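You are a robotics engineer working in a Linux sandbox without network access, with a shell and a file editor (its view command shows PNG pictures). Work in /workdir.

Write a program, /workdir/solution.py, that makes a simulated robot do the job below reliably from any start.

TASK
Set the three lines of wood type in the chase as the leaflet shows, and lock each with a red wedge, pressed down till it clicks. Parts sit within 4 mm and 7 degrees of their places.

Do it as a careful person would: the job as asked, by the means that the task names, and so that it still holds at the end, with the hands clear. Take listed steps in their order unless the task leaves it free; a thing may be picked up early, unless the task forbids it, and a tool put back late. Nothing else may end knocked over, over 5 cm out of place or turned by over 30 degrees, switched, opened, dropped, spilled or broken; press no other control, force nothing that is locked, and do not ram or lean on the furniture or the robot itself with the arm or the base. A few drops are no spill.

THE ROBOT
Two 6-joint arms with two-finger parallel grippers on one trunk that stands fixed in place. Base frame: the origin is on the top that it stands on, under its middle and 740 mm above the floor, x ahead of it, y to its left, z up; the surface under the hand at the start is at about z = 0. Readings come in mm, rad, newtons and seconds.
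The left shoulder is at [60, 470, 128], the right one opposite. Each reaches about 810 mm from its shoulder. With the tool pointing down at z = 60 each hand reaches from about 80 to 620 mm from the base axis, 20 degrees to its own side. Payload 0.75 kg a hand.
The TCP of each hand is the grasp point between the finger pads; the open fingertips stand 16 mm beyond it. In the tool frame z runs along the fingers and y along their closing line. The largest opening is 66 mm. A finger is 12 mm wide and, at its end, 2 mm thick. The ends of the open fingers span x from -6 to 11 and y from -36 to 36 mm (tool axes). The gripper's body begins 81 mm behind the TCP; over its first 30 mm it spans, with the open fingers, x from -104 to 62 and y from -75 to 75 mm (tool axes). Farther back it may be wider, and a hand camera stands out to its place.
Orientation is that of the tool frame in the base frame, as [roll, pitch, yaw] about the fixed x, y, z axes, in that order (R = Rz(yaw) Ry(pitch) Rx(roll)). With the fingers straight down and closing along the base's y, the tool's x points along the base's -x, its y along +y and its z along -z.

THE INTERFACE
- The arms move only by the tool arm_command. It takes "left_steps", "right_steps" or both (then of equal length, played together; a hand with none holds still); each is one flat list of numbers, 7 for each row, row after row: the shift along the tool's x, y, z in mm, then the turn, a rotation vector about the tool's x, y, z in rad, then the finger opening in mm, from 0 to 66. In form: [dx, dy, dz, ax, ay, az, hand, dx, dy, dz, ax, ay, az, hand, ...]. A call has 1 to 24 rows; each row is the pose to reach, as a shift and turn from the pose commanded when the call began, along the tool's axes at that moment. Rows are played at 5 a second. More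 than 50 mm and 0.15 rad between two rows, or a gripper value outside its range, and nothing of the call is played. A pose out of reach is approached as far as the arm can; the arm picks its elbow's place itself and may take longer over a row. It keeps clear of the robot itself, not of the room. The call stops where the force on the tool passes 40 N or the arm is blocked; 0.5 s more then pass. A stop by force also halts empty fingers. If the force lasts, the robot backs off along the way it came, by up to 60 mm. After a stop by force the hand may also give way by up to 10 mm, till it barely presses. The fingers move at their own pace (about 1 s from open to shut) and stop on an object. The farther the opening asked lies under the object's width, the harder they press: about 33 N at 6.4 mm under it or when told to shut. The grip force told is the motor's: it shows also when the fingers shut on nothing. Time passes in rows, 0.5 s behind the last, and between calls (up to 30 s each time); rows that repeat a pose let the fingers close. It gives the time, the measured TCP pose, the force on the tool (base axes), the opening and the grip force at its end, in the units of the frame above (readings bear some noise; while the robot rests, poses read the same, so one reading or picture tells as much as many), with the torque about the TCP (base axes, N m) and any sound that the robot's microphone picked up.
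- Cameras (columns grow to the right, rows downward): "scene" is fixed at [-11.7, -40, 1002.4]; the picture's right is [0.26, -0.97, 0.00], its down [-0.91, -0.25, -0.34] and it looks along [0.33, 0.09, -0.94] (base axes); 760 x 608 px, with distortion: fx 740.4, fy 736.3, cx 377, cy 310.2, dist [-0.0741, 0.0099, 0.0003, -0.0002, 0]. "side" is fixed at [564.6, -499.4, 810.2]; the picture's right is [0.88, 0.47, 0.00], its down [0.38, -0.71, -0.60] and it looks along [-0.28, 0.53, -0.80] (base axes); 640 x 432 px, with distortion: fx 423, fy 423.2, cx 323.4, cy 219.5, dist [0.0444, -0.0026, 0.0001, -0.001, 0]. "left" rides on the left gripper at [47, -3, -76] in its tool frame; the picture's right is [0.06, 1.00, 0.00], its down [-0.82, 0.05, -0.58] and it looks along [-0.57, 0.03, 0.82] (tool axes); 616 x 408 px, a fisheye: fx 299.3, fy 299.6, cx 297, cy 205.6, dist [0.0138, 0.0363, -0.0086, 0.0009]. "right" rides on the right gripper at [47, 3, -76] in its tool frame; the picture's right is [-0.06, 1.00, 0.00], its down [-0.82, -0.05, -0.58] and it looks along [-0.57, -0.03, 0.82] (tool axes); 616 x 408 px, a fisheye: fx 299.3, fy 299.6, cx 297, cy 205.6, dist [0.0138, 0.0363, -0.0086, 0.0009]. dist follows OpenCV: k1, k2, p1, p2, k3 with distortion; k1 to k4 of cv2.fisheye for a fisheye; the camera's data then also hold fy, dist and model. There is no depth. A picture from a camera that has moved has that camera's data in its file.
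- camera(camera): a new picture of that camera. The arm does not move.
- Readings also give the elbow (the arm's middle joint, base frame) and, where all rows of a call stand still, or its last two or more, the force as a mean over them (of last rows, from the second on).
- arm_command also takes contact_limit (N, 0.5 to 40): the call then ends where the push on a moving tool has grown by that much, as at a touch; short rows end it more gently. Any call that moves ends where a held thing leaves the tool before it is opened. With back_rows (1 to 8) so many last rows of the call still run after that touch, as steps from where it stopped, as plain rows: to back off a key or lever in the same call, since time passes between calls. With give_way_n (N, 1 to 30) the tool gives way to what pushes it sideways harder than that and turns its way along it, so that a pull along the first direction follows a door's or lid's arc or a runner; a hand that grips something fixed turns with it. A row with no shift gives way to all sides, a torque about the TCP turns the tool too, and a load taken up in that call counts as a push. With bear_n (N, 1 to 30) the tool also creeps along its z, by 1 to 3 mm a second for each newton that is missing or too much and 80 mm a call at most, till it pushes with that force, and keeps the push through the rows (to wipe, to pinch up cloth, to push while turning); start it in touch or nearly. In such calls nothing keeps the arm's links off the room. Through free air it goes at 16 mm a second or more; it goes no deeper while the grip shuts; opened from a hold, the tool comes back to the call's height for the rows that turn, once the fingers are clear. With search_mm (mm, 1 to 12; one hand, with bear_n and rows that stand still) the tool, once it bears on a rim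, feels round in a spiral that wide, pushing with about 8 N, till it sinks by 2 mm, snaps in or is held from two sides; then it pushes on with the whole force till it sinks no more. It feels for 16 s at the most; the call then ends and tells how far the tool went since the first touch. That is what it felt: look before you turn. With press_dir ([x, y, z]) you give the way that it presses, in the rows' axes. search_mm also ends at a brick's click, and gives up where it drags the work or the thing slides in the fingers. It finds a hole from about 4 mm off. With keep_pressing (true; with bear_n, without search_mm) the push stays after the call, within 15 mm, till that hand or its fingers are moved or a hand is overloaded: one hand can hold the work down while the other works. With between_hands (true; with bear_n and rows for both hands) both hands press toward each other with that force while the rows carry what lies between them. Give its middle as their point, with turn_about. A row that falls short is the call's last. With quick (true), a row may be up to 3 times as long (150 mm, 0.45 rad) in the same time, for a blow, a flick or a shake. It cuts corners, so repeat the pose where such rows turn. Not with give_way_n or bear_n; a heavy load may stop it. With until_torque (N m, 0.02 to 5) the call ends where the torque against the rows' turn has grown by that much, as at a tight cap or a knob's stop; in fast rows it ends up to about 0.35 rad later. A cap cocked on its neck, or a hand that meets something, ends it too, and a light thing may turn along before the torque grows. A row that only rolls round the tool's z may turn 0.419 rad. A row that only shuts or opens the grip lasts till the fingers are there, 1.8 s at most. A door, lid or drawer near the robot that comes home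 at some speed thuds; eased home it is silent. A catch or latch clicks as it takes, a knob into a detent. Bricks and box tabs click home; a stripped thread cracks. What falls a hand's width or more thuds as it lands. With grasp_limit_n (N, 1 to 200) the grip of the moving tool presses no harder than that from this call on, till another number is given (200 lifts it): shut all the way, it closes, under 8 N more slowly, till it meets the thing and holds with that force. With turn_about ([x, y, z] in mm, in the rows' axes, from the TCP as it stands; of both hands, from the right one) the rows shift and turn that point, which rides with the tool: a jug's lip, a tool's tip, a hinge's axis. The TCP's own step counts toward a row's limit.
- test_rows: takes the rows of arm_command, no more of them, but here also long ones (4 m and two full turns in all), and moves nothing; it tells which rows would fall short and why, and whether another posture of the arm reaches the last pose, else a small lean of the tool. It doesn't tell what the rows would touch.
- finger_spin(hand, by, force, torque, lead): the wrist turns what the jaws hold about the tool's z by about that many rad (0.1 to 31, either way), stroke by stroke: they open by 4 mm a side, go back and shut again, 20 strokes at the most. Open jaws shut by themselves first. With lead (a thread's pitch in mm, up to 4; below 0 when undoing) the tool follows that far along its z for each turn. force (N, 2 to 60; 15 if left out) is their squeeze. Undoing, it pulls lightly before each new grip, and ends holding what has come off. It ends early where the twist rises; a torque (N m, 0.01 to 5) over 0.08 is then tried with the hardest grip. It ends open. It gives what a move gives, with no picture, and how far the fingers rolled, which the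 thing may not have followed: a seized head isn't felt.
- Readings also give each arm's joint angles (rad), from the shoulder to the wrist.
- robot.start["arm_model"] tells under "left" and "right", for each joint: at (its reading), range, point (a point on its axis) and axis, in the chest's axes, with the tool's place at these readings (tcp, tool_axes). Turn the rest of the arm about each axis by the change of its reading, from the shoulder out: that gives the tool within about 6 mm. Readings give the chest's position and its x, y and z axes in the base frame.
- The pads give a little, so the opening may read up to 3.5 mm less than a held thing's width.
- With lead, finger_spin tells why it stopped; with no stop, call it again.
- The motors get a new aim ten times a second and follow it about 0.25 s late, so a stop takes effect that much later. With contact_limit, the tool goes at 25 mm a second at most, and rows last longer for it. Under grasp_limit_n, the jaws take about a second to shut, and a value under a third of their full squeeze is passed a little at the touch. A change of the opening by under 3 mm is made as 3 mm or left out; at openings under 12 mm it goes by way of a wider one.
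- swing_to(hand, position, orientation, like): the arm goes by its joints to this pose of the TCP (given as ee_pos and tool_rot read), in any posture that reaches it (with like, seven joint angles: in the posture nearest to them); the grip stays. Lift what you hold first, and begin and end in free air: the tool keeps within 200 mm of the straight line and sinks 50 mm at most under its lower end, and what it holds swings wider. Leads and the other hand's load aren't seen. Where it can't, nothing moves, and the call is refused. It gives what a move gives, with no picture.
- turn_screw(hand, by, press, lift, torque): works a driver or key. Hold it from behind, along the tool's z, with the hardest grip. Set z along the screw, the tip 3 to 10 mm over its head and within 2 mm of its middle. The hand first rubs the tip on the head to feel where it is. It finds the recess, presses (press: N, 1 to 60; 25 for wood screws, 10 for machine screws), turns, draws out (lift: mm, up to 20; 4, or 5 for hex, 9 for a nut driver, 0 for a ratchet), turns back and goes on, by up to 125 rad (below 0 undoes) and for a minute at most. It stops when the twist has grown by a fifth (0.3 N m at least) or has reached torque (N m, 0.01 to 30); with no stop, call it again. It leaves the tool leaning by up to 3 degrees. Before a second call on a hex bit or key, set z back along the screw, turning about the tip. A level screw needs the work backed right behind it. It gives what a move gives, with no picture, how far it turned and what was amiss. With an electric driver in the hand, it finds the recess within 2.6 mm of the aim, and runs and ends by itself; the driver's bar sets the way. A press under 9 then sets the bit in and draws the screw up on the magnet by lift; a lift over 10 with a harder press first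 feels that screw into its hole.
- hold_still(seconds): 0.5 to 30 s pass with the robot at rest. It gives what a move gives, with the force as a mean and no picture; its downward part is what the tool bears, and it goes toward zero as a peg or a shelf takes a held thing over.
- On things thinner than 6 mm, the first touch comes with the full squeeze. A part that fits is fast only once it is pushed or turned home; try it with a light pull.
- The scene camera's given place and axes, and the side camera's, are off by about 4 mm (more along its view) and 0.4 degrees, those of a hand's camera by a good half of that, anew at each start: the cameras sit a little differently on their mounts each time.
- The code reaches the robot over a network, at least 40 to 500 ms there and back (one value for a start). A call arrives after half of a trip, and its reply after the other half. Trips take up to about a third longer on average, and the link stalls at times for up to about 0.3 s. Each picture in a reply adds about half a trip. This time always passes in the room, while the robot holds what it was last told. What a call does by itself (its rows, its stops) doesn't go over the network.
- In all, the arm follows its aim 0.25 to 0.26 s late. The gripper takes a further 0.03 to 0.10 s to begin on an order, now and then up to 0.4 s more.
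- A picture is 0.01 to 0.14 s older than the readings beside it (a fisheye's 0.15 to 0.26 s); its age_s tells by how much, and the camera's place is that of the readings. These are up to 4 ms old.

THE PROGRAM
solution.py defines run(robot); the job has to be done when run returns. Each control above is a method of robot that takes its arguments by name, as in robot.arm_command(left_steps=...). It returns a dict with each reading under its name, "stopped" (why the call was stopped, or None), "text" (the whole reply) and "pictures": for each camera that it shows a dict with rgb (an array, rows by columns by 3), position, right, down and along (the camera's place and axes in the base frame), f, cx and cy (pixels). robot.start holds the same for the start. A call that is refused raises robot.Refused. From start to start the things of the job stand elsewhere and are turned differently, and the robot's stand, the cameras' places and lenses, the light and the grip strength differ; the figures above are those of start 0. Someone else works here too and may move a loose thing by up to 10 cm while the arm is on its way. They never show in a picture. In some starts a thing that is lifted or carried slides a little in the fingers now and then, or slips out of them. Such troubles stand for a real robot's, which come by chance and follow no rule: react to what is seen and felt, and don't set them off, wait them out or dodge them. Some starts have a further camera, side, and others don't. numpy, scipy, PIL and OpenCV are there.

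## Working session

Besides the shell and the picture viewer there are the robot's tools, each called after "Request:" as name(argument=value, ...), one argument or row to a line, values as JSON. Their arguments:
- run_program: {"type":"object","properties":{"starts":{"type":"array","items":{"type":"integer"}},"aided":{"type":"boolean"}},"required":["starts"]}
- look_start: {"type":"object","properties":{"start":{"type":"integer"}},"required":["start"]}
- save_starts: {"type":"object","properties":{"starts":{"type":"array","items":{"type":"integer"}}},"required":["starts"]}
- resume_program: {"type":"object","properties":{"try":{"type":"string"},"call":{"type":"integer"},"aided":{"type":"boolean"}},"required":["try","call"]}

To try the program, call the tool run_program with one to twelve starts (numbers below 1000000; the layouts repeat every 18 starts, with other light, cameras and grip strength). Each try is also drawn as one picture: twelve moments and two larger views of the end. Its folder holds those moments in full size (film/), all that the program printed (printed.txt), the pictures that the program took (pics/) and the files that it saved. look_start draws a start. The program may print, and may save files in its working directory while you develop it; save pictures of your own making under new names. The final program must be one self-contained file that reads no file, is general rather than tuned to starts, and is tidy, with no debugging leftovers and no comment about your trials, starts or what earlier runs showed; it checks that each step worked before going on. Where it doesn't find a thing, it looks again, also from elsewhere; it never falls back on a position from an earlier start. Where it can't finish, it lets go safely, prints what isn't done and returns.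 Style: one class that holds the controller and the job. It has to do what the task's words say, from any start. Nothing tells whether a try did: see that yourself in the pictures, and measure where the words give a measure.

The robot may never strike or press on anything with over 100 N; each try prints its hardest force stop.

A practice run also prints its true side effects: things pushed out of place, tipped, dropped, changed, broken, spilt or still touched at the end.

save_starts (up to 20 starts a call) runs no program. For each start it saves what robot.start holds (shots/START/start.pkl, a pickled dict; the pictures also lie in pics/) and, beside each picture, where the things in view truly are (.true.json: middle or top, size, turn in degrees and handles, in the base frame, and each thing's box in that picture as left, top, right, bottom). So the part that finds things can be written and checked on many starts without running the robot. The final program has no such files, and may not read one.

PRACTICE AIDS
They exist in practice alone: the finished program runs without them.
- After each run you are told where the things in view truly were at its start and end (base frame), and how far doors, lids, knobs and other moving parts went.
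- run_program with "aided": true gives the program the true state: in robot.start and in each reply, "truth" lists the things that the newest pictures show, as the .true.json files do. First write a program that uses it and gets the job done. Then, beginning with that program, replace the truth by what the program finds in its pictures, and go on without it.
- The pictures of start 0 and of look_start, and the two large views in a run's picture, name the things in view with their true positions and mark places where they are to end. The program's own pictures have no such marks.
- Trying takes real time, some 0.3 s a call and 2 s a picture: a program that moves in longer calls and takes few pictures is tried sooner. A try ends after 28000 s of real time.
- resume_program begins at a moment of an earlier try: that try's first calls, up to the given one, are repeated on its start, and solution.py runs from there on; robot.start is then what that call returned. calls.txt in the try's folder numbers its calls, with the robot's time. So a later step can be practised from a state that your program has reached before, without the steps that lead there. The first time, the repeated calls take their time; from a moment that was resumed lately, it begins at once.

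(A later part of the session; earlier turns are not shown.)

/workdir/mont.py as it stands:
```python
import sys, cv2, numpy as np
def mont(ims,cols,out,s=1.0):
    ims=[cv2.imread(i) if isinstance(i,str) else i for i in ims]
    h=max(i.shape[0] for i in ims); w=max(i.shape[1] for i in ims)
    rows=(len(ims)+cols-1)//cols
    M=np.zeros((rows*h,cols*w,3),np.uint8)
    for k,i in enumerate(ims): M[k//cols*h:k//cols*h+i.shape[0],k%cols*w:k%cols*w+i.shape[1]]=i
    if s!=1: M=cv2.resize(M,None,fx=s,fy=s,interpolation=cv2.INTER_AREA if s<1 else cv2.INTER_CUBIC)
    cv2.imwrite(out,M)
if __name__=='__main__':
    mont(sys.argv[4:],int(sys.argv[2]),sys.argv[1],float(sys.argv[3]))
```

```bash
cd /workdir && cat parts/z_dev.py mk.sh ck.py dbg.py replay.py res.sh ov.py; sed -n 1,200p runs/013_start108/dev.txt | cut -c1-220 | tail -90
```

```text
# ================================ development wrapper ================================
import pickle as _pk, time as _tm, traceback as _tb
np.set_printoptions(precision=1, suppress=True, linewidth=220)
DEV = Record(log=[], truth=None, t=0, n=0, job=None, stop_after=99, verbose=True, lines=[], echo=False)
class _Rec:
    def __init__(s, robot):
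        s.r = robot; s.start = robot.start; s.Refused = robot.Refused; s.keep('start', {}, robot.start)
    def keep(s, name, k, r):
        c = dict(r); c['pictures'] = {n: {a: b for a, b in p.items() if a != 'rgb'} for n, p in (r.get('pictures') or {}).items()}
        DEV.log.append((name, k, c)); DEV.n = len(DEV.log) - 1
        if r.get('truth'): DEV.truth = r['truth']
        DEV.t = r.get('time', DEV.t)
        if name == 'arm_command':
            DEV.last = r
            extra = [l for l in r['text'].split('\n') if not l.startswith(('left_', 'right_', 'time', 'chest', 'left joints', 'right joints', 'stops so far', 'stopped in'))]
            if r['stopped'] or extra: say('   !!', r['stopped'], extra)
    def __getattr__(s, name):
        def f(**k):
            r = getattr(s.r, name)(**k); s.keep(name, k, r); return r
        return f
def say(*a):
    DEV.lines.append(' '.join(['[%d %.0fs]' % (DEV.n, DEV.t)] + [str(x) for x in a]))
    if DEV.echo: print(DEV.lines[-1])
def _deg(t): return np.r_[t[:3], np.degrees(t[3:])]
def _wrap(name, before=None, after=None):
    f = getattr(Typesetter, name)
    def g(self, *a, **k):
        if before: before(self, *a, **k)
        try: r = f(self, *a, **k)
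        except RuntimeError as e:
            if not getattr(e, 'told', 0): say('   XX', name, e); e.told = 1
            raise
        if after: after(self, r, *a, **k)
        return r
    setattr(Typesetter, name, g)
def _truth(job):
    if not DEV.truth: return
    ch = [t for t in DEV.truth if 'chase' in t['name']]
    if not ch: return
    G = flat(*ch[0]['centre'][:2], 0, np.radians(ch[0]['yaw'])) @ inv(job.place(job.chase)); out = []
    for p in job.parts:
        F = G @ job.place(p); ts = [t for t in DEV.truth if (' %s ' % p.kind.lower()) in ' ' + t['name'] and norm(F[:3, 3] - t['centre']) < 25]
        out.append('%s%s%s' % (p.kind, (np.r_[F[:3, 3] - ts[0]['centre'], (np.degrees(heading(F)) - ts[0]['yaw'] + 90) % 180 - 90]) if ts else '@' + str(F[:3, 3].round()), '%d%s' % (p.seen, 'L' * p.levelled)))
    say('map', ' '.join(out))
def _after_move(self, r, arm, *goals, **k):
    if DEV.verbose: say('    move', 'T' * k.get('touching', 0), 'err', -self.tip_error(arm, goals[-1]), 'F', np.array(DEV.last[arm.name + '_ft_force']), 'w', arm.width)
def _before_look(self, arm, **k):
    DEV.pre = (self.place(arm.tool), self.between(arm.tool, self.chase), self.between(arm.tool, arm.held) if arm.held else None)
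def _after_look(self, view, arm, **k):
    if not DEV.verbose: return
    d = _deg(twist_of(DEV.pre[1] @ self.between(self.chase, arm.tool)))
    say('    look', arm.name[0], 'chase' * self.chase.sighted, ''.join(p.kind[0] for p in self.parts if p.sighted), 'miss:' + ''.join(p.kind[0] for p in self.parts if getattr(p, 'expected', 0) and not p.sighted), 'dtool', d,
        ('hand', _deg(twist_of(inv(DEV.pre[2]) @ self.between(arm.tool, arm.held)))) if arm.held else '')
def _after_insert(self, r, arm, slot, goal):
    o = inv(slot.frame) @ self.between(self.chase, slot.part)
    if o[0, 0] < 0: o = o @ spin(Z, np.pi)
    say('  placed', slot.kind, _deg(twist_of(o)), slot.part.sighted, 'chase', self.place(self.chase)[:2, 3], round(np.degrees(heading(self.place(self.chase))), 1))
def _before_fill(self, slot):
    if sum(s.done for s in self.slots) >= DEV.stop_after: raise RuntimeError('dev stop')
    if not slot.done: say('FILL', slot.line, slot.kind)
def _lean(F): return round(np.degrees(np.arccos(min(1, -F[2, 2]))))
_wrap('move', after=_after_move); _wrap('look', _before_look, _after_look); _wrap('insert', after=_after_insert)
_wrap('fill', _before_fill); _wrap('advance'); _wrap('survey', after=lambda s, r, *a, **k: _truth(s))
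_wrap('swing', after=lambda s, r, arm, goal, *a: DEV.verbose and say('    travel', arm.name[0], goal[:3, 3].round(), 'err', -s.tip_error(arm, goal)))
_wrap('pick', lambda s, arm, part, grip: say('  pick', arm.name, part.kind, s.place(part)[:3, 3].round(), 'up %.1f' % s.place(part)[2, 2], 'lean', _lean(s.place(part) @ grip)),
      lambda s, r, arm, part, grip: say('  held w', arm.width, _deg(twist_of(inv(grip) @ s.between(part, arm.tool)))))
_wrap('put_down', lambda s, arm, goal: say('  put_down', goal[:3, 3].round(), 'up %.1f' % goal[2, 2], 'lean', _lean(s.tool_for(arm, goal))))
_wrap('audit', lambda s, slots: say('AUDIT'), lambda s, r, slots: say('audited', [x.kind for x in slots if not x.done], ' '.join('%s%s' % (x.kind, s.between(s.chase, x.part)[:3, 3] - x.frame[:3, 3]) for x in slots if x.part)))
_wrap('push_home', after=lambda s, r, arm, tool: say('  pushed', s.clicked, 'F', arm.force, 'err', -s.tip_error(arm, tool)))
_wrap('search', lambda s, kind: say('  search', kind))
_wrap('forget', lambda s, p: p.seen > 1 and say('   forget', p.kind, s.place(p)[:3, 3].round()))
_wrap('inspect', after=lambda s, r, w: say('  inspected', s.place(w)[:3, 3], 'z', s.place(w)[:3, 2], len(w.outlines)))
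_wrap('calibrate', after=lambda s, r, arm: say('calibrated', arm.name, 'fingers', arm.finger_looks, 'mount', s.state[arm.camera.index][:3], 'off', s.state[arm.links.index][:6] * 1e3))
def old_patch(job):
    if hasattr(job.chase, 'kind'): del job.chase.kind
    for a in job.arms: a.trust = .25; a.force = np.zeros(3)
    job.clicked = False
    import base64, zlib
    job.spots += list(SPOTS)
def run(robot):
    t0 = _tm.process_time()
    try:
        if 'RESUME' in globals():
            import base64, zlib
            DEV.job = Typesetter.__new__(Typesetter); vars(DEV.job).update(_pk.loads(zlib.decompress(base64.b64decode(RESUME)))); DEV.job.robot = _Rec(robot); DEV.job.prepare = lambda: None
            if 'patch' in globals(): patch(DEV.job)
        else: DEV.job = Typesetter(_Rec(robot))
        DEV.job.run()
    except Exception:
        print(_tb.format_exc())
    if DEV.job and DEV.job.chase: _truth(DEV.job)
    say('END done', sum(s.done for s in DEV.job.slots), 'cpu %.0f' % (_tm.process_time() - t0))
    print(DEV.lines[-1], 'troubles', sum(' XX ' in l for l in DEV.lines))
    if type(robot).__name__ not in ('Fake', 'F'): _pk.dump(DEV.log, open('log.pkl', 'wb')); open('dev.txt', 'w').write('\n'.join(DEV.lines) + '\n')
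#!/bin/sh
# usage: mk.sh [extra python line]
cd /workdir; cat parts/a_head.py parts/b_class.py > src.py; cat src.py parts/z_dev.py > solution.py; echo "$1" >> solution.py; python3 -m py_compile solution.py
"""python3 ck.py RUN : replays with the run's own code, saving the job's state before each advance (tmp/ck/RUN_n.pkl) and overlays of all looks (tmp/ov/RUN_n.jpg)"""
import sys,os,pickle,copy,cv2,numpy as np
from replay import play
from t6 import draw
os.makedirs('tmp/ck',exist_ok=True); os.makedirs('tmp/ov',exist_ok=True)
def dump(job):
    keep=[(p,p.outlines) for p in job.parts]
    for p,_ in keep: p.outlines=[]
    s=pickle.dumps({k:v for k,v in vars(job).items() if k not in ('robot','prepare')})
    for p,o in keep: p.outlines=o
    return s
def main(run):
    def prep(m):
        f=m.Typesetter.advance
        def g(self,slot):
            open(f'tmp/ck/{run}_{m.DEV.n}.pkl','wb').write(dump(self)); return f(self,slot)
        m.Typesetter.advance=g
        h=m.Typesetter.look
        def look(self,arm,**k):
            v=h(self,arm,**k); im=draw(m,self,arm,self.robot.r.get(m.DEV.n)['pictures'][arm.name]); cv2.imwrite(f'tmp/ov/{run}_{m.DEV.n}.jpg',im); return v
        m.Typesetter.look=look
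    play(run,None,True,True,prep)
if __name__=='__main__': main(sys.argv[1])
import pickle,glob,numpy as np,cv2
from replay import Fake,load,Done
def restore(run,n,path='/workdir/solution.py'):
    m=load(path); f=Fake(run); f.i=n; job=m.Typesetter.__new__(m.Typesetter); vars(job).update(pickle.load(open(f'/workdir/tmp/ck/{run}_{n}.pkl','rb'))); job.robot=m._Rec(f); m.DEV.log=[0]*(n+1); m.DEV.n=n; m.DEV.job=job; m.DEV.echo=True; m.DEV.last=f.L[n-1][2]
    return m,job,f
"""python3 replay.py RUN [own] : replays a logged run through solution.py (own: the run's own copy)"""
import sys, pickle, glob, cv2, numpy as np, importlib.util
class Done(BaseException): pass
def picfiles(d):
    lines=[l.split() for l in open(d+'/calls.txt') if l[0].isdigit()]; off=len(lines)-len(pickle.load(open(d+'/log.pkl','rb')))+1
    calls=[int(l[0])-off for l in lines if l[-1]=='camera' and int(l[0])>off]
    fs=sorted((f for f in glob.glob(d+'/pics/*.png') if '/000_' not in f),key=lambda f:int(f.split('/')[-1].split('_')[0]))
    return dict(zip(calls[::-1],fs[::-1]))
class Fake:
    replay=1
    class Refused(Exception): pass
    def __init__(s,run,until=None):
        s.dir=glob.glob(f'/workdir/runs/{run}*')[0]; s.L=pickle.load(open(s.dir+'/log.pkl','rb')); s.i=0; s.files=picfiles(s.dir); s.start=s.get(0); s.until=until
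    def get(s,i):
        r=dict(s.L[i][2]); r['pictures']={n:dict(p,rgb=cv2.imread(s.files[i] if i else f'{s.dir}/pics/000_{n}.png' if glob.glob(f'{s.dir}/pics/000_{n}.png') else min(s.files.values()))[...,::-1].copy()) for n,p in r['pictures'].items()}
        return r
    def __getattr__(s,name):
        def f(**k):
            s.i+=1
            if s.i>=len(s.L) or (s.until and s.i>s.until): raise Done('end')
            if s.L[s.i][0]!=name or set(k)!=set(s.L[s.i][1]): raise Done(f'diverged at {s.i}: {name} vs {s.L[s.i][0]}')
            return s.get(s.i)
        return f
def load(path):
    sp=importlib.util.spec_from_file_location('sol',path); m=importlib.util.module_from_spec(sp); sp.loader.exec_module(m); return m
def play(run,until=None,own=True,quiet=True,prep=None):
    f=Fake(run,until); m=load(f.dir+'/solution.py' if own else '/workdir/solution.py')
    m.DEV.echo=not quiet
    if quiet and not hasattr(m.DEV,'lines'): m.say=lambda *a:None
    if prep: prep(m)
    try: m.run(f)
    except Done as e: print(e)
    return m,m.DEV.job,f
if __name__=='__main__':
    play(sys.argv[1],own=len(sys.argv)>2,quiet=False)
#!/bin/sh
# res.sh RUN N [extra line]: solution.py that continues from checkpoint tmp/ck/RUN_N.pkl
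cd /workdir; ./mk.sh "$3"; python3 -c "
import base64,zlib
print('RESUME=%r'%base64.b64encode(zlib.compress(open('tmp/ck/$1_$2.pkl','rb').read())))" >> solution.py; ls -la solution.py
"""python3 ov.py RUN [c] ids|a-b : montage of overlays (c: crop to the middle)"""
import sys,glob,cv2
from mont import mont
run=sys.argv[1]; a=sys.argv[2:]; crop=a[0]=='c'; a=a[crop:]
have=sorted(int(f.split('_')[-1][:-4]) for f in glob.glob(f'tmp/ov/{run}_*.jpg'))
ids=[i for i in have if int(a[0].split('-')[0])<=i<=int(a[0].split('-')[1])] if '-' in a[0] else [int(x) for x in a]
ims=[]
for i in ids:
    im=cv2.imread(f'tmp/ov/{run}_{i}.jpg'); im=im[130:490,390:830].copy() if crop else cv2.resize(im[:640],None,fx=.7,fy=.7,interpolation=cv2.INTER_AREA); cv2.putText(im,str(i),(5,20),0,.7,(0,255,255),2); ims.append(im)
mont(ims,min(4 if crop else 2,len(ims)),'tmp/a.png'); print(ids)
[90 213s]     travel r [ 200. -430.  250.] err [ 0.1 -1.4  0. ]
[92 223s]     travel l [211.   5.  58.] err [-2.1  1.7  5.3]
[93 223s]     look l  T miss: dtool [-1.7 -2.1  2.8 -0.3 -0.1 -0.6] 
[94 226s]     move  err [-2.4 -1.5 -1.4] F [-2.7 10.2 -1.2] w 41.9
[95 226s]     look l  T miss: dtool [ 1.3 -3.5  4.5 -1.   0.2  0.5] 
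[96 229s]     move  err [-1.9 -0.6  2.2] F [  3.  -10.   -0.2] w 41.9
[97 229s]     look l  T miss: dtool [ 0.8 -0.5  0.8  0.3 -0.4  0.3] 
[98 231s]     move  err [-1.6 -0.8  3. ] F [-0.7 -1.9 10. ] w 41.6
[99 233s]     move  err [-1.7 -0.7  3.1] F [ 1.4 -6.6  5.3] w 41.6
[100 234s]     move  err [-1.7 -0.7  3.1] F [ 1.9 -6.9  4.2] w 41.8
[101 235s]     move  err [-1.8 -0.8  3.1] F [ 1.9 -7.4  4.7] w 41.8
[102 237s]   held w 29.2 [ 1.6  0.  -2.8 -0.   0.2  0. ]
[103 240s]     travel l [212.   3.  69.] err [-1.3 -2.8  0.4]
[104 240s]     look l  T miss: dtool [ 1.3 -1.9 -1.7  0.3  0.6  1. ] ('hand', array([ 2.4,  0.1,  2.1,  0.4,  0.5, -0.5]))
[105 240s]     look l  T miss: dtool [ 4.8 -0.3  0.2  0.   0.2 -0.3] ('hand', array([-0.2,  0. ,  0.3,  0.2, -0.1,  0.1]))
[105 240s]    XX insert the chase is not where it was
[105 240s]   put_down [198. 182.  14.] up 1.0 lean 9
[108 253s]     travel l [199. 183.  68.] err [ 2.3  2.9 -0.6]
[109 253s]     look l  T miss: dtool [ 2.4  1.   3.2 -0.7  0.2 -1.1] ('hand', array([-0.1, -0. ,  0.6,  0.3, -0.6, -0.1]))
[110 256s]     move  err [-0.2  1.4  8.9] F [-3.2  6.9 29. ] w 29.2
[111 257s]    !! stopped in row 5 (left hand): the force on the tool passed its limit at 52 N (the readings are from after the stop); the commanded pose is now the measured one []
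[111 257s]    XX move the left arm was held up: stopped in row 5 (left hand): the force on the tool passed its limit at 52 N (the readings are from after the stop); the commanded pose is now the measured one
[111 257s]   put_down [198. 182.  14.] up 1.0 lean 9
[113 262s]     travel l [199. 184.  68.] err [0.3 0.9 1.4]
[114 262s]     look l  T miss: dtool [ 0.4 -0.4  1.  -0.1  0.  -0.6] ('hand', array([ 1.2, -0. ,  4.8, -0.1, -2.4,  0.5]))
[115 265s]    !! stopped in row 7 (left hand): the force on the tool passed its limit at 46 N (the readings are from after the stop); the commanded pose is now the measured one []
[115 265s]    XX move the left arm was held up: stopped in row 7 (left hand): the force on the tool passed its limit at 46 N (the readings are from after the stop); the commanded pose is now the measured one
[115 265s]   put_down [198. 182.  14.] up 1.0 lean 11
[117 269s]     travel l [198. 183.  63.] err [-0.2  1.6  0.2]
[118 269s]     look l  T miss: dtool [-0.7  0.   0.1 -0.1 -0.1 -0.2] ('hand', array([-0.7, -0.1,  2.1, -0.3, -1.6,  0.1]))
[119 272s]    !! stopped in row 7 (left hand): the force on the tool passed its limit at 44 N (the readings are from after the stop); the commanded pose is now the measured one []
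[119 272s]    XX move the left arm was held up: stopped in row 7 (left hand): the force on the tool passed its limit at 44 N (the readings are from after the stop); the commanded pose is now the measured one
[119 272s]   put_down [198. 182.  14.] up 1.0 lean 12
[121 276s]     travel l [199. 183.  61.] err [-0.5  1.9  0.4]
[122 276s]     look l   miss: dtool [-1.2  1.1  0.6 -0.4 -0.1 -0.2] ('hand', array([ 0.,  0.,  0.,  0., -0.,  0.]))
[123 278s]    !! stopped in row 6 (left hand): the force on the tool passed its limit at 50 N (the readings are from after the stop); the commanded pose is now the measured one []
[123 278s]    XX move the left arm was held up: stopped in row 6 (left hand): the force on the tool passed its limit at 50 N (the readings are from after the stop); the commanded pose is now the measured one
[123 278s]   put_down [198. 182.  14.] up 1.0 lean 12
[125 282s]     travel l [199. 183.  61.] err [-0.6  1.2  2. ]
[126 282s]     look l   miss: dtool [-1.3  1.   0.3 -0.2 -0.1 -0.3] ('hand', array([ 0.,  0.,  0.,  0., -0.,  0.]))
[127 285s]    !! stopped in row 6 (left hand): the force on the tool passed its limit at 43 N (the readings are from after the stop); the commanded pose is now the measured one []
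[127 285s]    XX move the left arm was held up: stopped in row 6 (left hand): the force on the tool passed its limit at 43 N (the readings are from after the stop); the commanded pose is now the measured one
[127 285s]   put_down [198. 182.  14.] up 1.0 lean 12
[129 289s]     travel l [199. 183.  61.] err [0.1 3.  0.6]
[130 289s]     look l   miss: dtool [-1.1  0.7  0.1 -0.3 -0.1 -0.1] ('hand', array([ 0.,  0.,  0.,  0., -0.,  0.]))
[131 292s]    !! stopped in row 6 (left hand): the force on the tool passed its limit at 46 N (the readings are from after the stop); the commanded pose is now the measured one []
[131 292s]    XX move the left arm was held up: stopped in row 6 (left hand): the force on the tool passed its limit at 46 N (the readings are from after the stop); the commanded pose is now the measured one
[131 292s]   put_down [198. 182.  14.] up 1.0 lean 12
[133 296s]     travel l [199. 183.  61.] err [-0.4  1.5 -0.3]
[134 296s]     look l   miss: dtool [-1.   0.9  0.1 -0.2 -0.1 -0.3] ('hand', array([ 0.,  0.,  0.,  0., -0., -0.]))
[135 299s]    !! stopped in row 6 (left hand): the force on the tool passed its limit at 42 N (the readings are from after the stop); the commanded pose is now the measured one []
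[135 299s]    XX move the left arm was held up: stopped in row 6 (left hand): the force on the tool passed its limit at 42 N (the readings are from after the stop); the commanded pose is now the measured one
[135 299s]   put_down [198. 182.  14.] up 1.0 lean 12
[137 303s]     travel l [199. 183.  61.] err [-0.1  1.7  0.5]
[138 303s]     look l   miss: dtool [-0.6  0.9 -0.  -0.2 -0.  -0.2] ('hand', array([ 0.,  0.,  0., -0., -0., -0.]))
[139 306s]    !! stopped in row 6 (left hand): the force on the tool passed its limit at 40 N (the readings are from after the stop); the commanded pose is now the measured one []
[139 306s]    XX move the left arm was held up: stopped in row 6 (left hand): the force on the tool passed its limit at 40 N (the readings are from after the stop); the commanded pose is now the measured one
[139 306s]   put_down [198. 182.  14.] up 1.0 lean 12
[141 310s]     travel l [199. 183.  61.] err [-0.1  1.7 -0.2]
[142 310s]     look l   miss: dtool [-0.1  0.4  0.3 -0.  -0.  -0.2] ('hand', array([ 0.,  0.,  0.,  0., -0.,  0.]))
[143 312s]    !! stopped in row 6 (left hand): the force on the tool passed its limit at 45 N (the readings are from after the stop); the commanded pose is now the measured one []
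[143 312s]    XX move the left arm was held up: stopped in row 6 (left hand): the force on the tool passed its limit at 45 N (the readings are from after the stop); the commanded pose is now the measured one
[143 312s]   put_down [198. 182.  14.] up 1.0 lean 12
[145 316s]     travel l [199. 183.  61.] err [-0.1  0.9 -0. ]
[146 316s]     look l   miss: dtool [-0.9  0.6 -0.  -0.1 -0.1 -0.2] ('hand', array([ 0.,  0.,  0.,  0., -0., -0.]))
[147 319s]    !! stopped in row 6 (left hand): the force on the tool passed its limit at 43 N (the readings are from after the stop); the commanded pose is now the measured one []
[147 319s]    XX move the left arm was held up: stopped in row 6 (left hand): the force on the tool passed its limit at 43 N (the readings are from after the stop); the commanded pose is now the measured one
[147 319s]   put_down [198. 182.  14.] up 1.0 lean 12
[149 323s]     travel l [199. 183.  61.] err [-1.2  0.8 -2.5]
[150 323s]     look l   miss: dtool [-0.6  0.4 -0.2 -0.1 -0.  -0. ] ('hand', array([ 0.,  0.,  0., -0., -0., -0.]))
[151 326s]    !! stopped in row 6 (left hand): the force on the tool passed its limit at 44 N (the readings are from after the stop); the commanded pose is now the measured one []
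[151 326s]    XX move the left arm was held up: stopped in row 6 (left hand): the force on the tool passed its limit at 44 N (the readings are from after the stop); the commanded pose is now the measured one
[151 326s]   put_down [198. 182.  14.] up 1.0 lean 12
[153 330s]     travel l [199. 183.  61.] err [-1.5  3.1 -0.8]
[154 330s]     look l   miss: dtool [-0.4  0.3  0.2 -0.1 -0.  -0. ] ('hand', array([ 0., -0.,  0.,  0., -0.,  0.]))
[155 332s]    !! stopped in row 6 (left hand): the force on the tool passed its limit at 40 N (the readings are from after the stop); the commanded pose is now the measured one []
[155 332s]    XX move the left arm was held up: stopped in row 6 (left hand): the force on the tool passed its limit at 40 N (the readings are from after the stop); the commanded pose is now the measured one
[155 332s]    XX fill the T of line 1 could not be set: the left arm was held up: stopped in row 6 (left hand): the force on the tool passed its limit at 40 N (the readings are from after the stop); the commanded pose is
[155 332s]   put_down [198. 182.  14.] up 1.0 lean 12
[157 336s]     travel l [199. 183.  61.] err [-1.8  1.3  0.1]
[158 336s]     look l   miss: dtool [-0.3  0.2  0.3 -0.1 -0.  -0.1] ('hand', array([ 0., -0.,  0.,  0., -0.,  0.]))
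[159 339s]    !! stopped in row 6 (left hand): the force on the tool passed its limit at 44 N (the readings are from after the stop); the commanded pose is now the measured one []
[159 339s]    XX move the left arm was held up: stopped in row 6 (left hand): the force on the tool passed its limit at 44 N (the readings are from after the stop); the commanded pose is now the measured one
[159 339s]   put_down [198. 182.  14.] up 1.0 lean 12
[161 343s]     travel l [199. 183.  61.] err [-1.5  1.2  0.3]
[162 343s]     look l   miss: dtool [-0.4  0.1  0.1 -0.  -0.1 -0.2] ('hand', array([ 0.,  0.,  0.,  0., -0.,  0.]))
[163 346s]    !! stopped in row 6 (left hand): the force on the tool passed its limit at 40 N (the readings are from after the stop); the commanded pose is now the measured one []
[163 346s]    XX move the left arm was held up: stopped in row 6 (left hand): the force on the tool passed its limit at 40 N (the readings are from after the stop); the commanded pose is now the measured one
[165 350s]     travel l [200. 430. 250.] err [-1.7  1.1 -0. ]
[165 350s] END done 0 cpu 47
```

```bash
cd /workdir && head -75 runs/013_start108/dev.txt | cut -c1-330; time python3 ck.py 013_start108
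```

```text
[1 4s]     travel r [ 200. -430.  250.] err [ 0.4 -0.   0.3]
[2 8s]     travel l [200. 430. 250.] err [ 0.8  0.6 -0.3]
[4 8s]     look r chase  miss: dtool [ 18.9 -28.7  -9.8  -1.3  -0.6   1.2] 
[6 15s]     travel r [278.  -3. 138.] err [-2.   0.4 -4.4]
[7 15s]     look r chase  miss: dtool [-28.8  22.6  30.4   1.4   3.    0.8] 
[8 19s]     travel r [284.  44. 108.] err [-0.7 -0.4  0.7]
[9 19s]     look r chase  miss: dtool [ 0.  -5.   1.9 -0.4 -3.2 -1.8] 
[10 24s]     travel r [279.  51.  89.] err [-0.2  1.8 -0.1]
[11 24s]     look r chase  miss: dtool [ 6.5  0.7 -0.2 -1.4 -1.  -0.1] 
[13 32s]     travel r [283.  45.  89.] err [0.6 0.5 1.7]
[14 32s]     look r chase  miss: dtool [-1.3 -1.8  0.9 -1.  -1.1 -0.9] 
[15 36s]     travel r [278.  44.  89.] err [-1.4 -0.8 -2.7]
[16 36s]     look r chase  miss: dtool [-0.9  0.7  0.6 -0.  -0.1 -0.5] 
[16 36s] calibrated right fingers 4 mount [ 0.2 -0.8  1.9] off [-43.4 -24.7 -37.  -16.7  44.  -27.1]
[17 41s]     travel r [ 191. -144.  180.] err [-0.1  0.1  1.6]
[18 41s]     look r chase wfU miss: dtool [-5.3 -0.2  1.8  1.3  0.1  0.1] 
[19 46s]     travel r [ 270. -144.  180.] err [-1.1 -1.1  1.7]
[20 46s]     look r chase fUPRE miss: dtool [ 1.2  2.3  3.3 -0.3  0.2 -0.1] 
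[21 50s]     travel r [ 350. -144.  180.] err [ 0.9  0.  -2.6]
[22 50s]     look r  wfPREAET miss: dtool [-0.1  0.1  1.2 -0.2 -0.  -0.3] 
[23 55s]     travel r [ 430. -144.  180.] err [ 0.2 -1.2  2. ]
[24 55s]     look r  RAET miss: dtool [-0.4  1.  -0.3  0.   0.  -0.3] 
[25 58s]     travel r [ 475. -129.  176.] err [-0.6  0.   0.3]
[26 58s]     look r  ETC miss: dtool [-0.1  0.4  0.6 -0.2 -0.  -0.4] 
[27 63s]     travel r [ 510. -374.  180.] err [ 0.3 -0.7 -1.5]
[28 63s]     look r   miss: dtool [ 0.  0.  0. -0. -0.  0.] 
[29 67s]     travel r [ 431. -374.  180.] err [-0.1 -0.4 -6. ]
[30 67s]     look r  RETC miss: dtool [-2.  -0.1 -0.5 -0.1 -0.5  0.1] 
[31 71s]     travel r [ 351. -374.  180.] err [-1.3  0.6 -2.9]
[32 71s]     look r  fRC miss: dtool [-2.  -0.   1.  -0.2  0.  -0.5] 
[33 76s]     travel r [ 271. -374.  180.] err [-0.8 -0.2 -1.7]
[34 76s]     look r  EAC miss: dtool [ 0.3  0.6  0.9  0.1 -0.1  0.1] 
[35 80s]     travel r [ 192. -373.  180.] err [-0.1  0.   0.1]
[36 80s]     look r  A miss: dtool [ 0.1  0.   0.4 -0.   0.1 -0. ] 
[37 80s]     look l chase  miss: dtool [ 16.7  16.5 -37.2  -1.3  -3.5   0.1] 
[38 85s]     travel r [ 200. -430.  250.] err [-0.5 -2.3  0.5]
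[39 90s]     travel l [284.  51. 146.] err [-0.1 -0.6 -5.8]
[40 90s]     look l chase U miss:wP dtool [-21.3  -6.6  13.3  -1.6  10.4   1.1] 
[41 94s]     travel l [281.  40. 107.] err [ 0.   1.3 -0. ]
[42 94s]     look l chase  miss:w dtool [14.9 -3.2 20.6 -0.4  1.8 -4.5] 
[43 99s]     travel l [283.  38.  88.] err [ 2.5 -0.2  9. ]
[44 99s]     look l chase  miss:w dtool [-9.8  9.2  9.3 -1.4  3.4  0.9] 
[46 107s]     travel l [286.  35.  88.] err [-3.5 -2.4  6.7]
[47 107s]     look l chase  miss:wU dtool [-0.3  1.4  5.4  0.3  0.5  0.5] 
[48 112s]     travel l [284.  33.  88.] err [-1.6  0.4  5.8]
[49 112s]     look l chase  miss:w dtool [ 0.9 -0.7  1.9  1.1  0.6 -1.1] 
[49 112s] calibrated left fingers 4 mount [-1.   2.2 -1.8] off [-74.4 -67.8 -47.5  80.2  73.8 -43.9]
[51 120s]     travel l [191. 142. 180.] err [0.3 0.8 3. ]
[52 120s]     look l chase  miss: dtool [-3.4 -2.4  0.6 -0.7  1.1 -0.2] 
[53 124s]     travel l [271. 142. 180.] err [-0.2  1.3  1.9]
[54 124s]     look l chase  miss: dtool [ 1.1 -2.8  2.1 -0.2 -0.1 -0.3] 
[55 128s]     travel l [351. 142. 180.] err [0.  1.6 1.7]
[56 128s]     look l chase  miss: dtool [-0.3 -4.8  5.3 -0.7 -1.   0.5] 
[57 134s]     travel l [431. 142. 180.] err [-0.4  3.6  6.4]
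[58 134s]     look l chase w miss: dtool [ 0.9 -0.2  0.   0.3  0.  -0.4] 
[59 140s]     travel l [511. 142. 180.] err [-0.8  3.6  6.4]
[60 140s]     look l   miss: dtool [-0.  0. -0.  0.  0. -0.] 
[61 146s]     travel l [509. 372. 180.] err [ 1.1  0.9 -3.1]
[62 146s]     look l  L miss: dtool [ 0.1  0.1  0.6 -0.   0.   0. ] 
[63 150s]     travel l [429. 372. 180.] err [-0.5 -0.9 -1.4]
[64 150s]     look l  wAR miss: dtool [ 0.3  0.2  1.  -0.1 -0.  -0. ] 
[65 155s]     travel l [349. 372. 180.] err [-0.3  0.6 -2. ]
[66 155s]     look l  wwEGFT miss: dtool [ 1.   0.4  2.6 -0.2 -0.  -0. ] 
[67 163s]     travel l [269. 372. 180.] err [-0.2  0.2 -0.5]
[68 163s]     look l  wE miss: dtool [ 2.1 -0.1  0.1  0.3  0.2  0.4] 
[69 168s]     travel l [190. 372. 180.] err [-0.6  0.1 -1.5]
[70 168s]     look l   miss:w dtool [-0.2  1.   1.5  0.2 -0.1 -0.5] 
[70 168s] FILL 1 T
[70 168s]   pick right T [ 465. -184.   17.] up 1.0 lean 0
[71 172s]     travel l [200. 430. 250.] err [ 1.2  0.1 -0.4]
[73 178s]     travel r [ 465. -181.   58.] err [ 1.3  0.3 -0.2]
[74 178s]     look r  RT miss: dtool [ 1.5  0.2 -0.  -0.   0.  -0.2] 
[75 184s]     move  err [-0.2  0.6 -1. ] F [3.3 2.4 2.5] w 41.9
[76 186s]   held w 29.0 [-0.4  0.   1.5  0.   0.2 -0. ]
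[78 194s]     travel r [218.   4.  65.] err [ 2.6 -0.4 -3.2]
diverged at 95: arm_command vs camera
real	0m42.211s
user	1m15.710s
sys	0m0.397s
```

```bash
cd /workdir && sed -n 75,92p runs/013_start108/dev.txt | cut -c1-250; python3 ov.py 013_start108 37 40 42 44 47 49
```

```text
[78 194s]     travel r [218.   4.  65.] err [ 2.6 -0.4 -3.2]
[79 194s]     look r chase wT miss: dtool [-0.3  0.9  0.9  0.  -0.3  0.1] ('hand', array([-0.5,  0.1, -0.3,  0.2, -1.5, -0. ]))
[80 196s]     move  err [ 1.  -0.2 -2.5] F [1.1 2.7 2.3] w 29.0
[81 196s]     look r chase wT miss: dtool [ 0.1  0.2 -0.3 -0.   0.   0. ] ('hand', array([-0. ,  0.1, -0.2,  0.2, -0.5, -0. ]))
[82 198s]     move  err [ 0.9  0.2 -0.4] F [ 2.6  9.5 -1.5] w 29.0
[83 200s]     move T err [ 0.3 -0.4 -0.7] F [-0.2  3.4  6.5] w 29.0
[84 201s]     move T err [ 5.3 -0.1  0.3] F [3.4 1.  7.1] w 29.0
[87 206s]     move  err [ 0.7 -1.2 -2.3] F [ 0.7 -1.6 -4.9] w 38.0
[88 206s]     look r chase wT miss: dtool [-0.1  0.3  0.3 -0.  -0.1 -0.1] 
[88 206s]   placed T [-3.8  0.   0.1 -0.   0.6 -0.6] True chase [286.   34.9] 164.0
[88 206s]   pick left T [214.   4.  17.] up 1.0 lean 0
[90 213s]     travel r [ 200. -430.  250.] err [ 0.1 -1.4  0. ]
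[92 223s]     travel l [211.   5.  58.] err [-2.1  1.7  5.3]
[93 223s]     look l  T miss: dtool [-1.7 -2.1  2.8 -0.3 -0.1 -0.6] 
[94 226s]     move  err [-2.4 -1.5 -1.4] F [-2.7 10.2 -1.2] w 41.9
[95 226s]     look l  T miss: dtool [ 1.3 -3.5  4.5 -1.   0.2  0.5] 
[96 229s]     move  err [-1.9 -0.6  2.2] F [  3.  -10.   -0.2] w 41.9
[97 229s]     look l  T miss: dtool [ 0.8 -0.5  0.8  0.3 -0.4  0.3] 
[37, 40, 42, 44, 47, 49]
```

View /workdir/tmp/a.png

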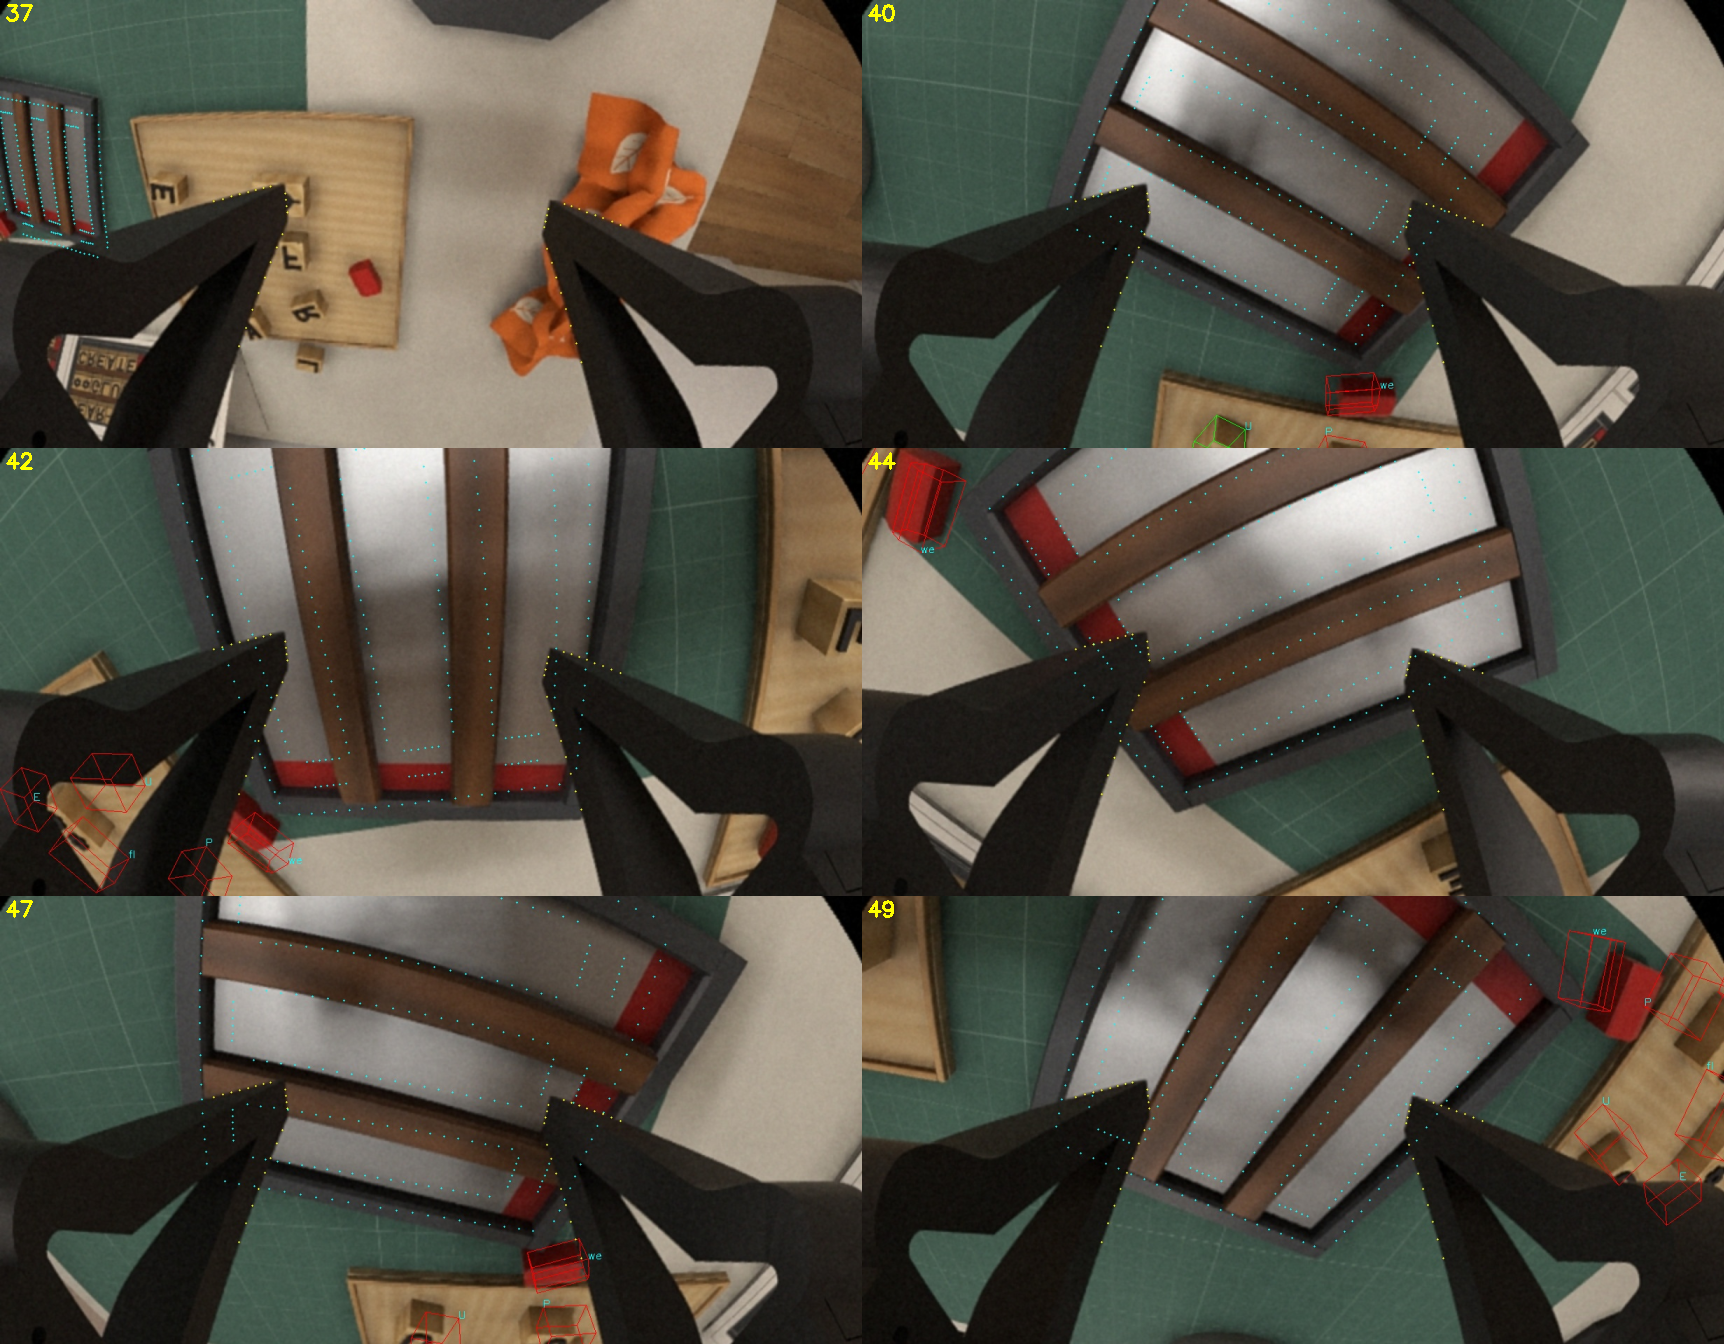

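```bash
cd /workdir && grep -v "travel" runs/013_start109/dev.txt | cut -c1-200 | head -120
```

```text
[4 8s]     look r chase  miss: dtool [  5.  -11.8 -21.2   4.2  -1.9   1.2] 
[6 13s]     look r chase  miss: dtool [ 1.3 21.8 26.  -1.  -0.9 -0.3] 
[8 17s]     look r chase  miss: dtool [-0.8 -0.2  0.6  0.4  0.3  0.2] 
[10 22s]     look r chase  miss: dtool [ 1.8 -1.9 -0.  -0.1  0.4 -0.2] 
[13 30s]     look r chase  miss: dtool [-0.4  0.7  0.1 -0.1 -0.3  0. ] 
[15 34s]     look r chase  miss: dtool [ 0.8  1.3 -0.8 -0.4 -0.5  0.2] 
[15 34s] calibrated right fingers 4 mount [-2.8  1.3 -1.5] off [ 35.    8.1 -14.4 -74.1 -26.2  28.7]
[17 39s]     look r chase wPT miss: dtool [ 1.  -0.9 -2.7 -0.2  0.2 -0.3] 
[19 42s]     look r chase wPTAREU miss: dtool [-0.3  0.4 -0.4  0.2  0.1  0. ] 
[21 47s]     look r chase wPAREUf miss: dtool [-0.3  0.6 -1.   0.4 -0.1  0.1] 
[23 51s]     look r chase AREUf miss: dtool [ 0.  -0.2 -0.1  0.   0.1 -0.3] 
[25 56s]     look r  AfEC miss: dtool [ 0.  -0.7  0.   0.   0.  -0.1] 
[27 60s]     look r   miss: dtool [-0. -0.  0.  0. -0. -0.] 
[29 63s]     look r  EEC miss:A dtool [-0.4  0.3  0.5  0.4 -0.  -0.2] 
[31 67s]     look r chase wEfC miss: dtool [-0.6 -0.4  0.4  0.  -0.3 -0. ] 
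[33 80s]     look r chase wR miss: dtool [-0.3 -0.9 -0.7  0.1  0.  -0.1] 
[35 84s]     look r  R miss: dtool [-0.2  0.2 -0.3 -0.1 -0.1  0. ] 
[36 84s]     look l chase  miss: dtool [ 27.8  39.8 -27.8  -2.1  -2.9   0.5] 
[39 93s]     look l chase  miss:PEU dtool [-40.5 -75.6  25.9  -1.5   2.8  -2. ] 
[41 97s]     look l chase  miss: dtool [ 8.6 27.5 -2.5 -4.1 -1.3  0.1] 
[43 101s]     look l   miss: dtool [-32.1   3.7   5.5   7.1  -7.8  -2.5] 
[46 109s]     look l chase  miss:PU dtool [ -8.4   7.5 -10.2  -2.  -11.2   2.7] 
[48 114s]     look l chase  miss:AU dtool [-4.1  6.9  1.   2.1  2.7  0.2] 
[51 123s]     look l  P miss:AU dtool [ 1.1 -2.9 -0.8  0.1 -0.2  0.5] 
[54 130s]     look l chase  miss:PT dtool [-3.  -0.2  1.2 -0.4 -1.  -0.6] 
[54 130s] calibrated left fingers 4 mount [-1.2  0.9  1.1] off [  14.3  121.4 -188.5   80.9  251.1 -119.1]
[57 136s]     look l   miss: dtool [ 0.  -0.7 -1.3 -0.1 -0.6  0.2] 
[59 139s]     look l chase AE miss: dtool [-0.3  1.7  0.5  0.3  0.5 -1.1] 
[61 143s]     look l chase w miss: dtool [ 1.1  1.6  3.5 -0.2  0.7  0.5] 
[63 148s]     look l chase w miss: dtool [-1.8 -9.5  4.4 -1.6  0.3  0.5] 
[65 151s]     look l   miss: dtool [ 0.7  0.4  0.9 -0.6  0.2  0.4] 
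[67 155s]     look l  E miss: dtool [-0.   0.3  1.4  0.2  0.   0. ] 
[69 159s]     look l  wRGT miss: dtool [-0.2  0.2  1.7  0.2  0.1  0. ] 
[71 163s]     look l  RTwlF miss: dtool [1.1 0.4 2.6 0.5 0.7 0.1] 
[73 167s]     look l  RwlFAL miss: dtool [ 1.5 -0.2  1.7  0.3  0.6  0.3] 
[75 171s]     look l  lE miss: dtool [2.6 0.3 0.5 0.4 0.4 0.5] 
[75 171s] FILL 1 T
[75 171s]   pick left T [411. 288.  26.] up 1.0 lean 0
[77 176s]     look l   miss:T dtool [-0.  0.  0. -0.  0. -0.] 
[77 176s]    forget T [411. 288.  26.]
[77 176s]    XX pick the T is not where it was
[77 176s]   pick left T [ 306. -136.   18.] up 1.0 lean 0
[81 190s]     look l   miss:T dtool [-1.2 -0.9 -0.6  0.2 -0.2  0.3] 
[81 190s]    forget T [ 305. -136.   18.]
[81 190s]    XX pick the T is not where it was
[81 190s]   search T
[85 206s]     look r  wPAREUT miss: dtool [-1.2  0.9  0.   0.2  0.4  0.4] 
[85 206s]   pick left T [ 304. -140.   17.] up 1.0 lean 0
[90 223s]     look l  w miss: dtool [-1.9  0.3  0.9 -0.3 -0.7  0.5] 
[90 223s]    XX pick the T is not where it was
[90 223s]   search T
[92 229s]     look l  wwGF miss:w dtool [ 1.5 -0.1  2.1  0.   0.9 -0.1] 
[94 234s]     look l  w miss:lF dtool [ 1.  -3.   0.8  0.   0.5  0.2] 
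[96 239s]    forget wedge [347. 240.  15.]
[96 239s]     look l  wwAGFT miss: dtool [ 0.9 -1.   2.1  0.   0.5  0. ] 
[96 239s]   pick left T [364. 251.  18.] up 1.0 lean 10
[99 250s]     look l  wTL miss: dtool [-0.1  0.9  1.8 -0.   0.3 -0.2] 
[99 250s]    XX pick the T is not where it was
[99 250s]   pick left T [418. 268.  22.] up 1.0 lean 10
[101 255s]     look l  T miss: dtool [ 0.1 -1.2 -0.5  0.4  0.1  0. ] 
[102 257s]     move  err [-0.9  3.   0.5] F [ 7.1 -3.1 -2. ] w 42.1
[103 257s]     look l  T miss: dtool [ 0.  -0.   0.1  0.   0.   0. ] 
[104 260s]     move  err [-2.3  2.1  2.2] F [1.4 0.1 3.1] w 42.1
[105 261s]     move  err [-2.3  1.9  2. ] F [-5.7  1.9  1.6] w 42.1
[106 262s]     move  err [-1.   1.8  1.3] F [-6.2  2.7  1.6] w 42.1
[107 264s]   held w 29.2 [ 0.3 -0.  -2.   0.   0.  -0. ]
[111 275s]     look l  Tw miss: dtool [ 0.2  0.8  0.  -0.1 -0.   0.4] ('hand', array([ 0. ,  0.2,  1.3,  0.3, -0.4, -1. ]))
[112 275s]     look l chase T miss: dtool [-5.1 -6.  -0.9  0.7  0.  -4. ] ('hand', array([ 0.3,  0.1,  0.7,  0.5, -0.5, -0.2]))
[113 281s]     move  err [-3.7 -0.4 14.2] F [ 1.5 -2.  17.8] w 28.9
[114 281s]     look l chase T miss: dtool [ 0.6 -0.7  0.3  0.1  0.3 -0.2] ('hand', array([ 0. , -0. ,  0.9,  0.8, -0.2,  0.5]))
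[115 284s]     move  err [-5.9 -0.2 18.3] F [ 4.7 -4.3 20. ] w 28.9
[116 285s]     move  err [-6.7  1.  17.9] F [ 4.  -2.2 20. ] w 28.9
[117 286s]     move  err [-6.2  0.7 18. ] F [-1.9  4.6 18.7] w 28.9
[118 288s]     move  err [-5.8  0.9 17.8] F [ 2.9 -1.7 21.5] w 28.9
[119 290s]     move T err [-5.8  2.9 25.6] F [ 1.9 -0.7 28.8] w 29.2
[120 294s]     move T err [-0.7  3.4 27.4] F [-12.4  11.4  26.7] w 29.4
[123 297s]     move  err [ 2.5 -2.4 -3.2] F [-2.2  1.9 -1.5] w 38.3
[124 297s]     look l chase  miss:T dtool [ 0.3  0.2  0.5 -0.   0.1 -0.5] 
[124 297s]   placed T [ 2.9 -3.5  0.7 -1.6 -1.4  0.2] False chase [400.9  10. ] -3.0
[124 297s]   pick left T [470.  52.  17.] up 1.0 lean 10
[126 301s]     look l chase  miss:T dtool [ 0.8  0.9  0.3 -0.1  0.1  0.1] 
[126 301s]    forget T [470.  53.  17.]
[126 301s]    XX pick the T is not where it was
[126 301s]   search T
[128 307s]     look l  wT miss:AU dtool [-0.2 -1.2 -0.3  0.2 -0.2 -0.1] 
[128 307s]   pick left T [453.  83.  23.] up 1.0 lean 10
[130 314s]     look l   miss: dtool [ 0.2 -0.6 -0.5 -0.2 -0.1  0.1] 
[130 314s]    XX pick the T is not where it was
[130 314s]   search T
[132 319s]    forget leaf [334. 419.  37.]
[132 319s]    forget F [390. 363.  22.]
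[132 319s]     look l  w miss:Rw dtool [-0.3 -1.9 -0.2 -0.4  0.1  0.2] 
[134 325s]    forget R [394. 426.  29.]
[134 325s]    forget wedge [287. 206.  32.]
[134 325s]     look l chase wwUT miss: dtool [ 2.2 -1.3 -0.1  0.3  0.5  0.8] 
[134 325s]   pick left T [445.  86.  15.] up 1.0 lean 10
[136 331s]     look l   miss: dtool [-1.3 -0.   1.6  0.4 -0.1  0.9] 
[136 331s]    XX pick the T is not where it was
[136 331s]   search T
[138 336s]     look l  wAE miss: dtool [-2.1 -0.7  1.   0.1 -0.3  0.5] 
[140 340s]     look l  wU miss: dtool [-0.1 -0.2  0.5  0.6  0.   0. ] 
[142 346s]     look l  AE miss: dtool [-0.   0.   0.5 -0.  -0.   0. ] 
[144 350s]     look l  wAEwL miss: dtool [-0.9 -0.   1.2 -0.1 -0.1  0.5] 
[146 355s]     look l  wEww miss: dtool [ 0.4  0.5 -0.2 -0.3  0.4  0.1] 
[148 363s]     look l  RFEG miss: dtool [-0.3 -0.2  0.7 -0.3  0.1  0. ] 
[150 370s]     look l  EP miss: dtool [-0.   0.1  0.6 -0.2 -0.   0. ] 
[152 375s]     look l  FlRG miss:w dtool [-1.  -1.4  0.1 -0.2 -0.3  0.2] 
[154 379s]     look l  E miss: dtool [ 0.2 -0.3  0.1  0.1  0.   0.1] 
[156 385s]     look l  FElRGww miss: dtool [-0.5 -2.1 -0.1 -0.4 -0.8  0.6] 
[158 390s]     look l  FElRGw miss: dtool [ 0.4 -0.6  0.2 -0.2 -0.1  0.3] 
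[160 395s]     look l  EGw miss:FlR dtool [ 0.6  0.1  0.4 -0.   0.1  0.1] 
[162 400s]    forget wedge [289. 239.  27.]
[162 400s]    forget F [332. 316.  21.]
[162 400s]    forget leaf [276. 375.  33.]
[162 400s]     look l  ERwwlAFL miss: dtool [ 1.  -1.1  1.5 -0.3  0.6 -0.2] 
[164 404s]     look l  RGl miss:E dtool [ 1.8 -0.9  1.2 -0.1  0.4  0.3] 
[166 411s]     look l chase GwFL miss:A dtool [-0.2  0.1  2.8 -0.   0.5  0.9] 
[168 416s]     look l  w miss:RGlF dtool [ 1.1  1.1  2.  -0.4  1.3 -0.3] 
[170 421s]    forget R [346. 383.  22.]
[170 421s]    forget G [418. 267.  19.]
```

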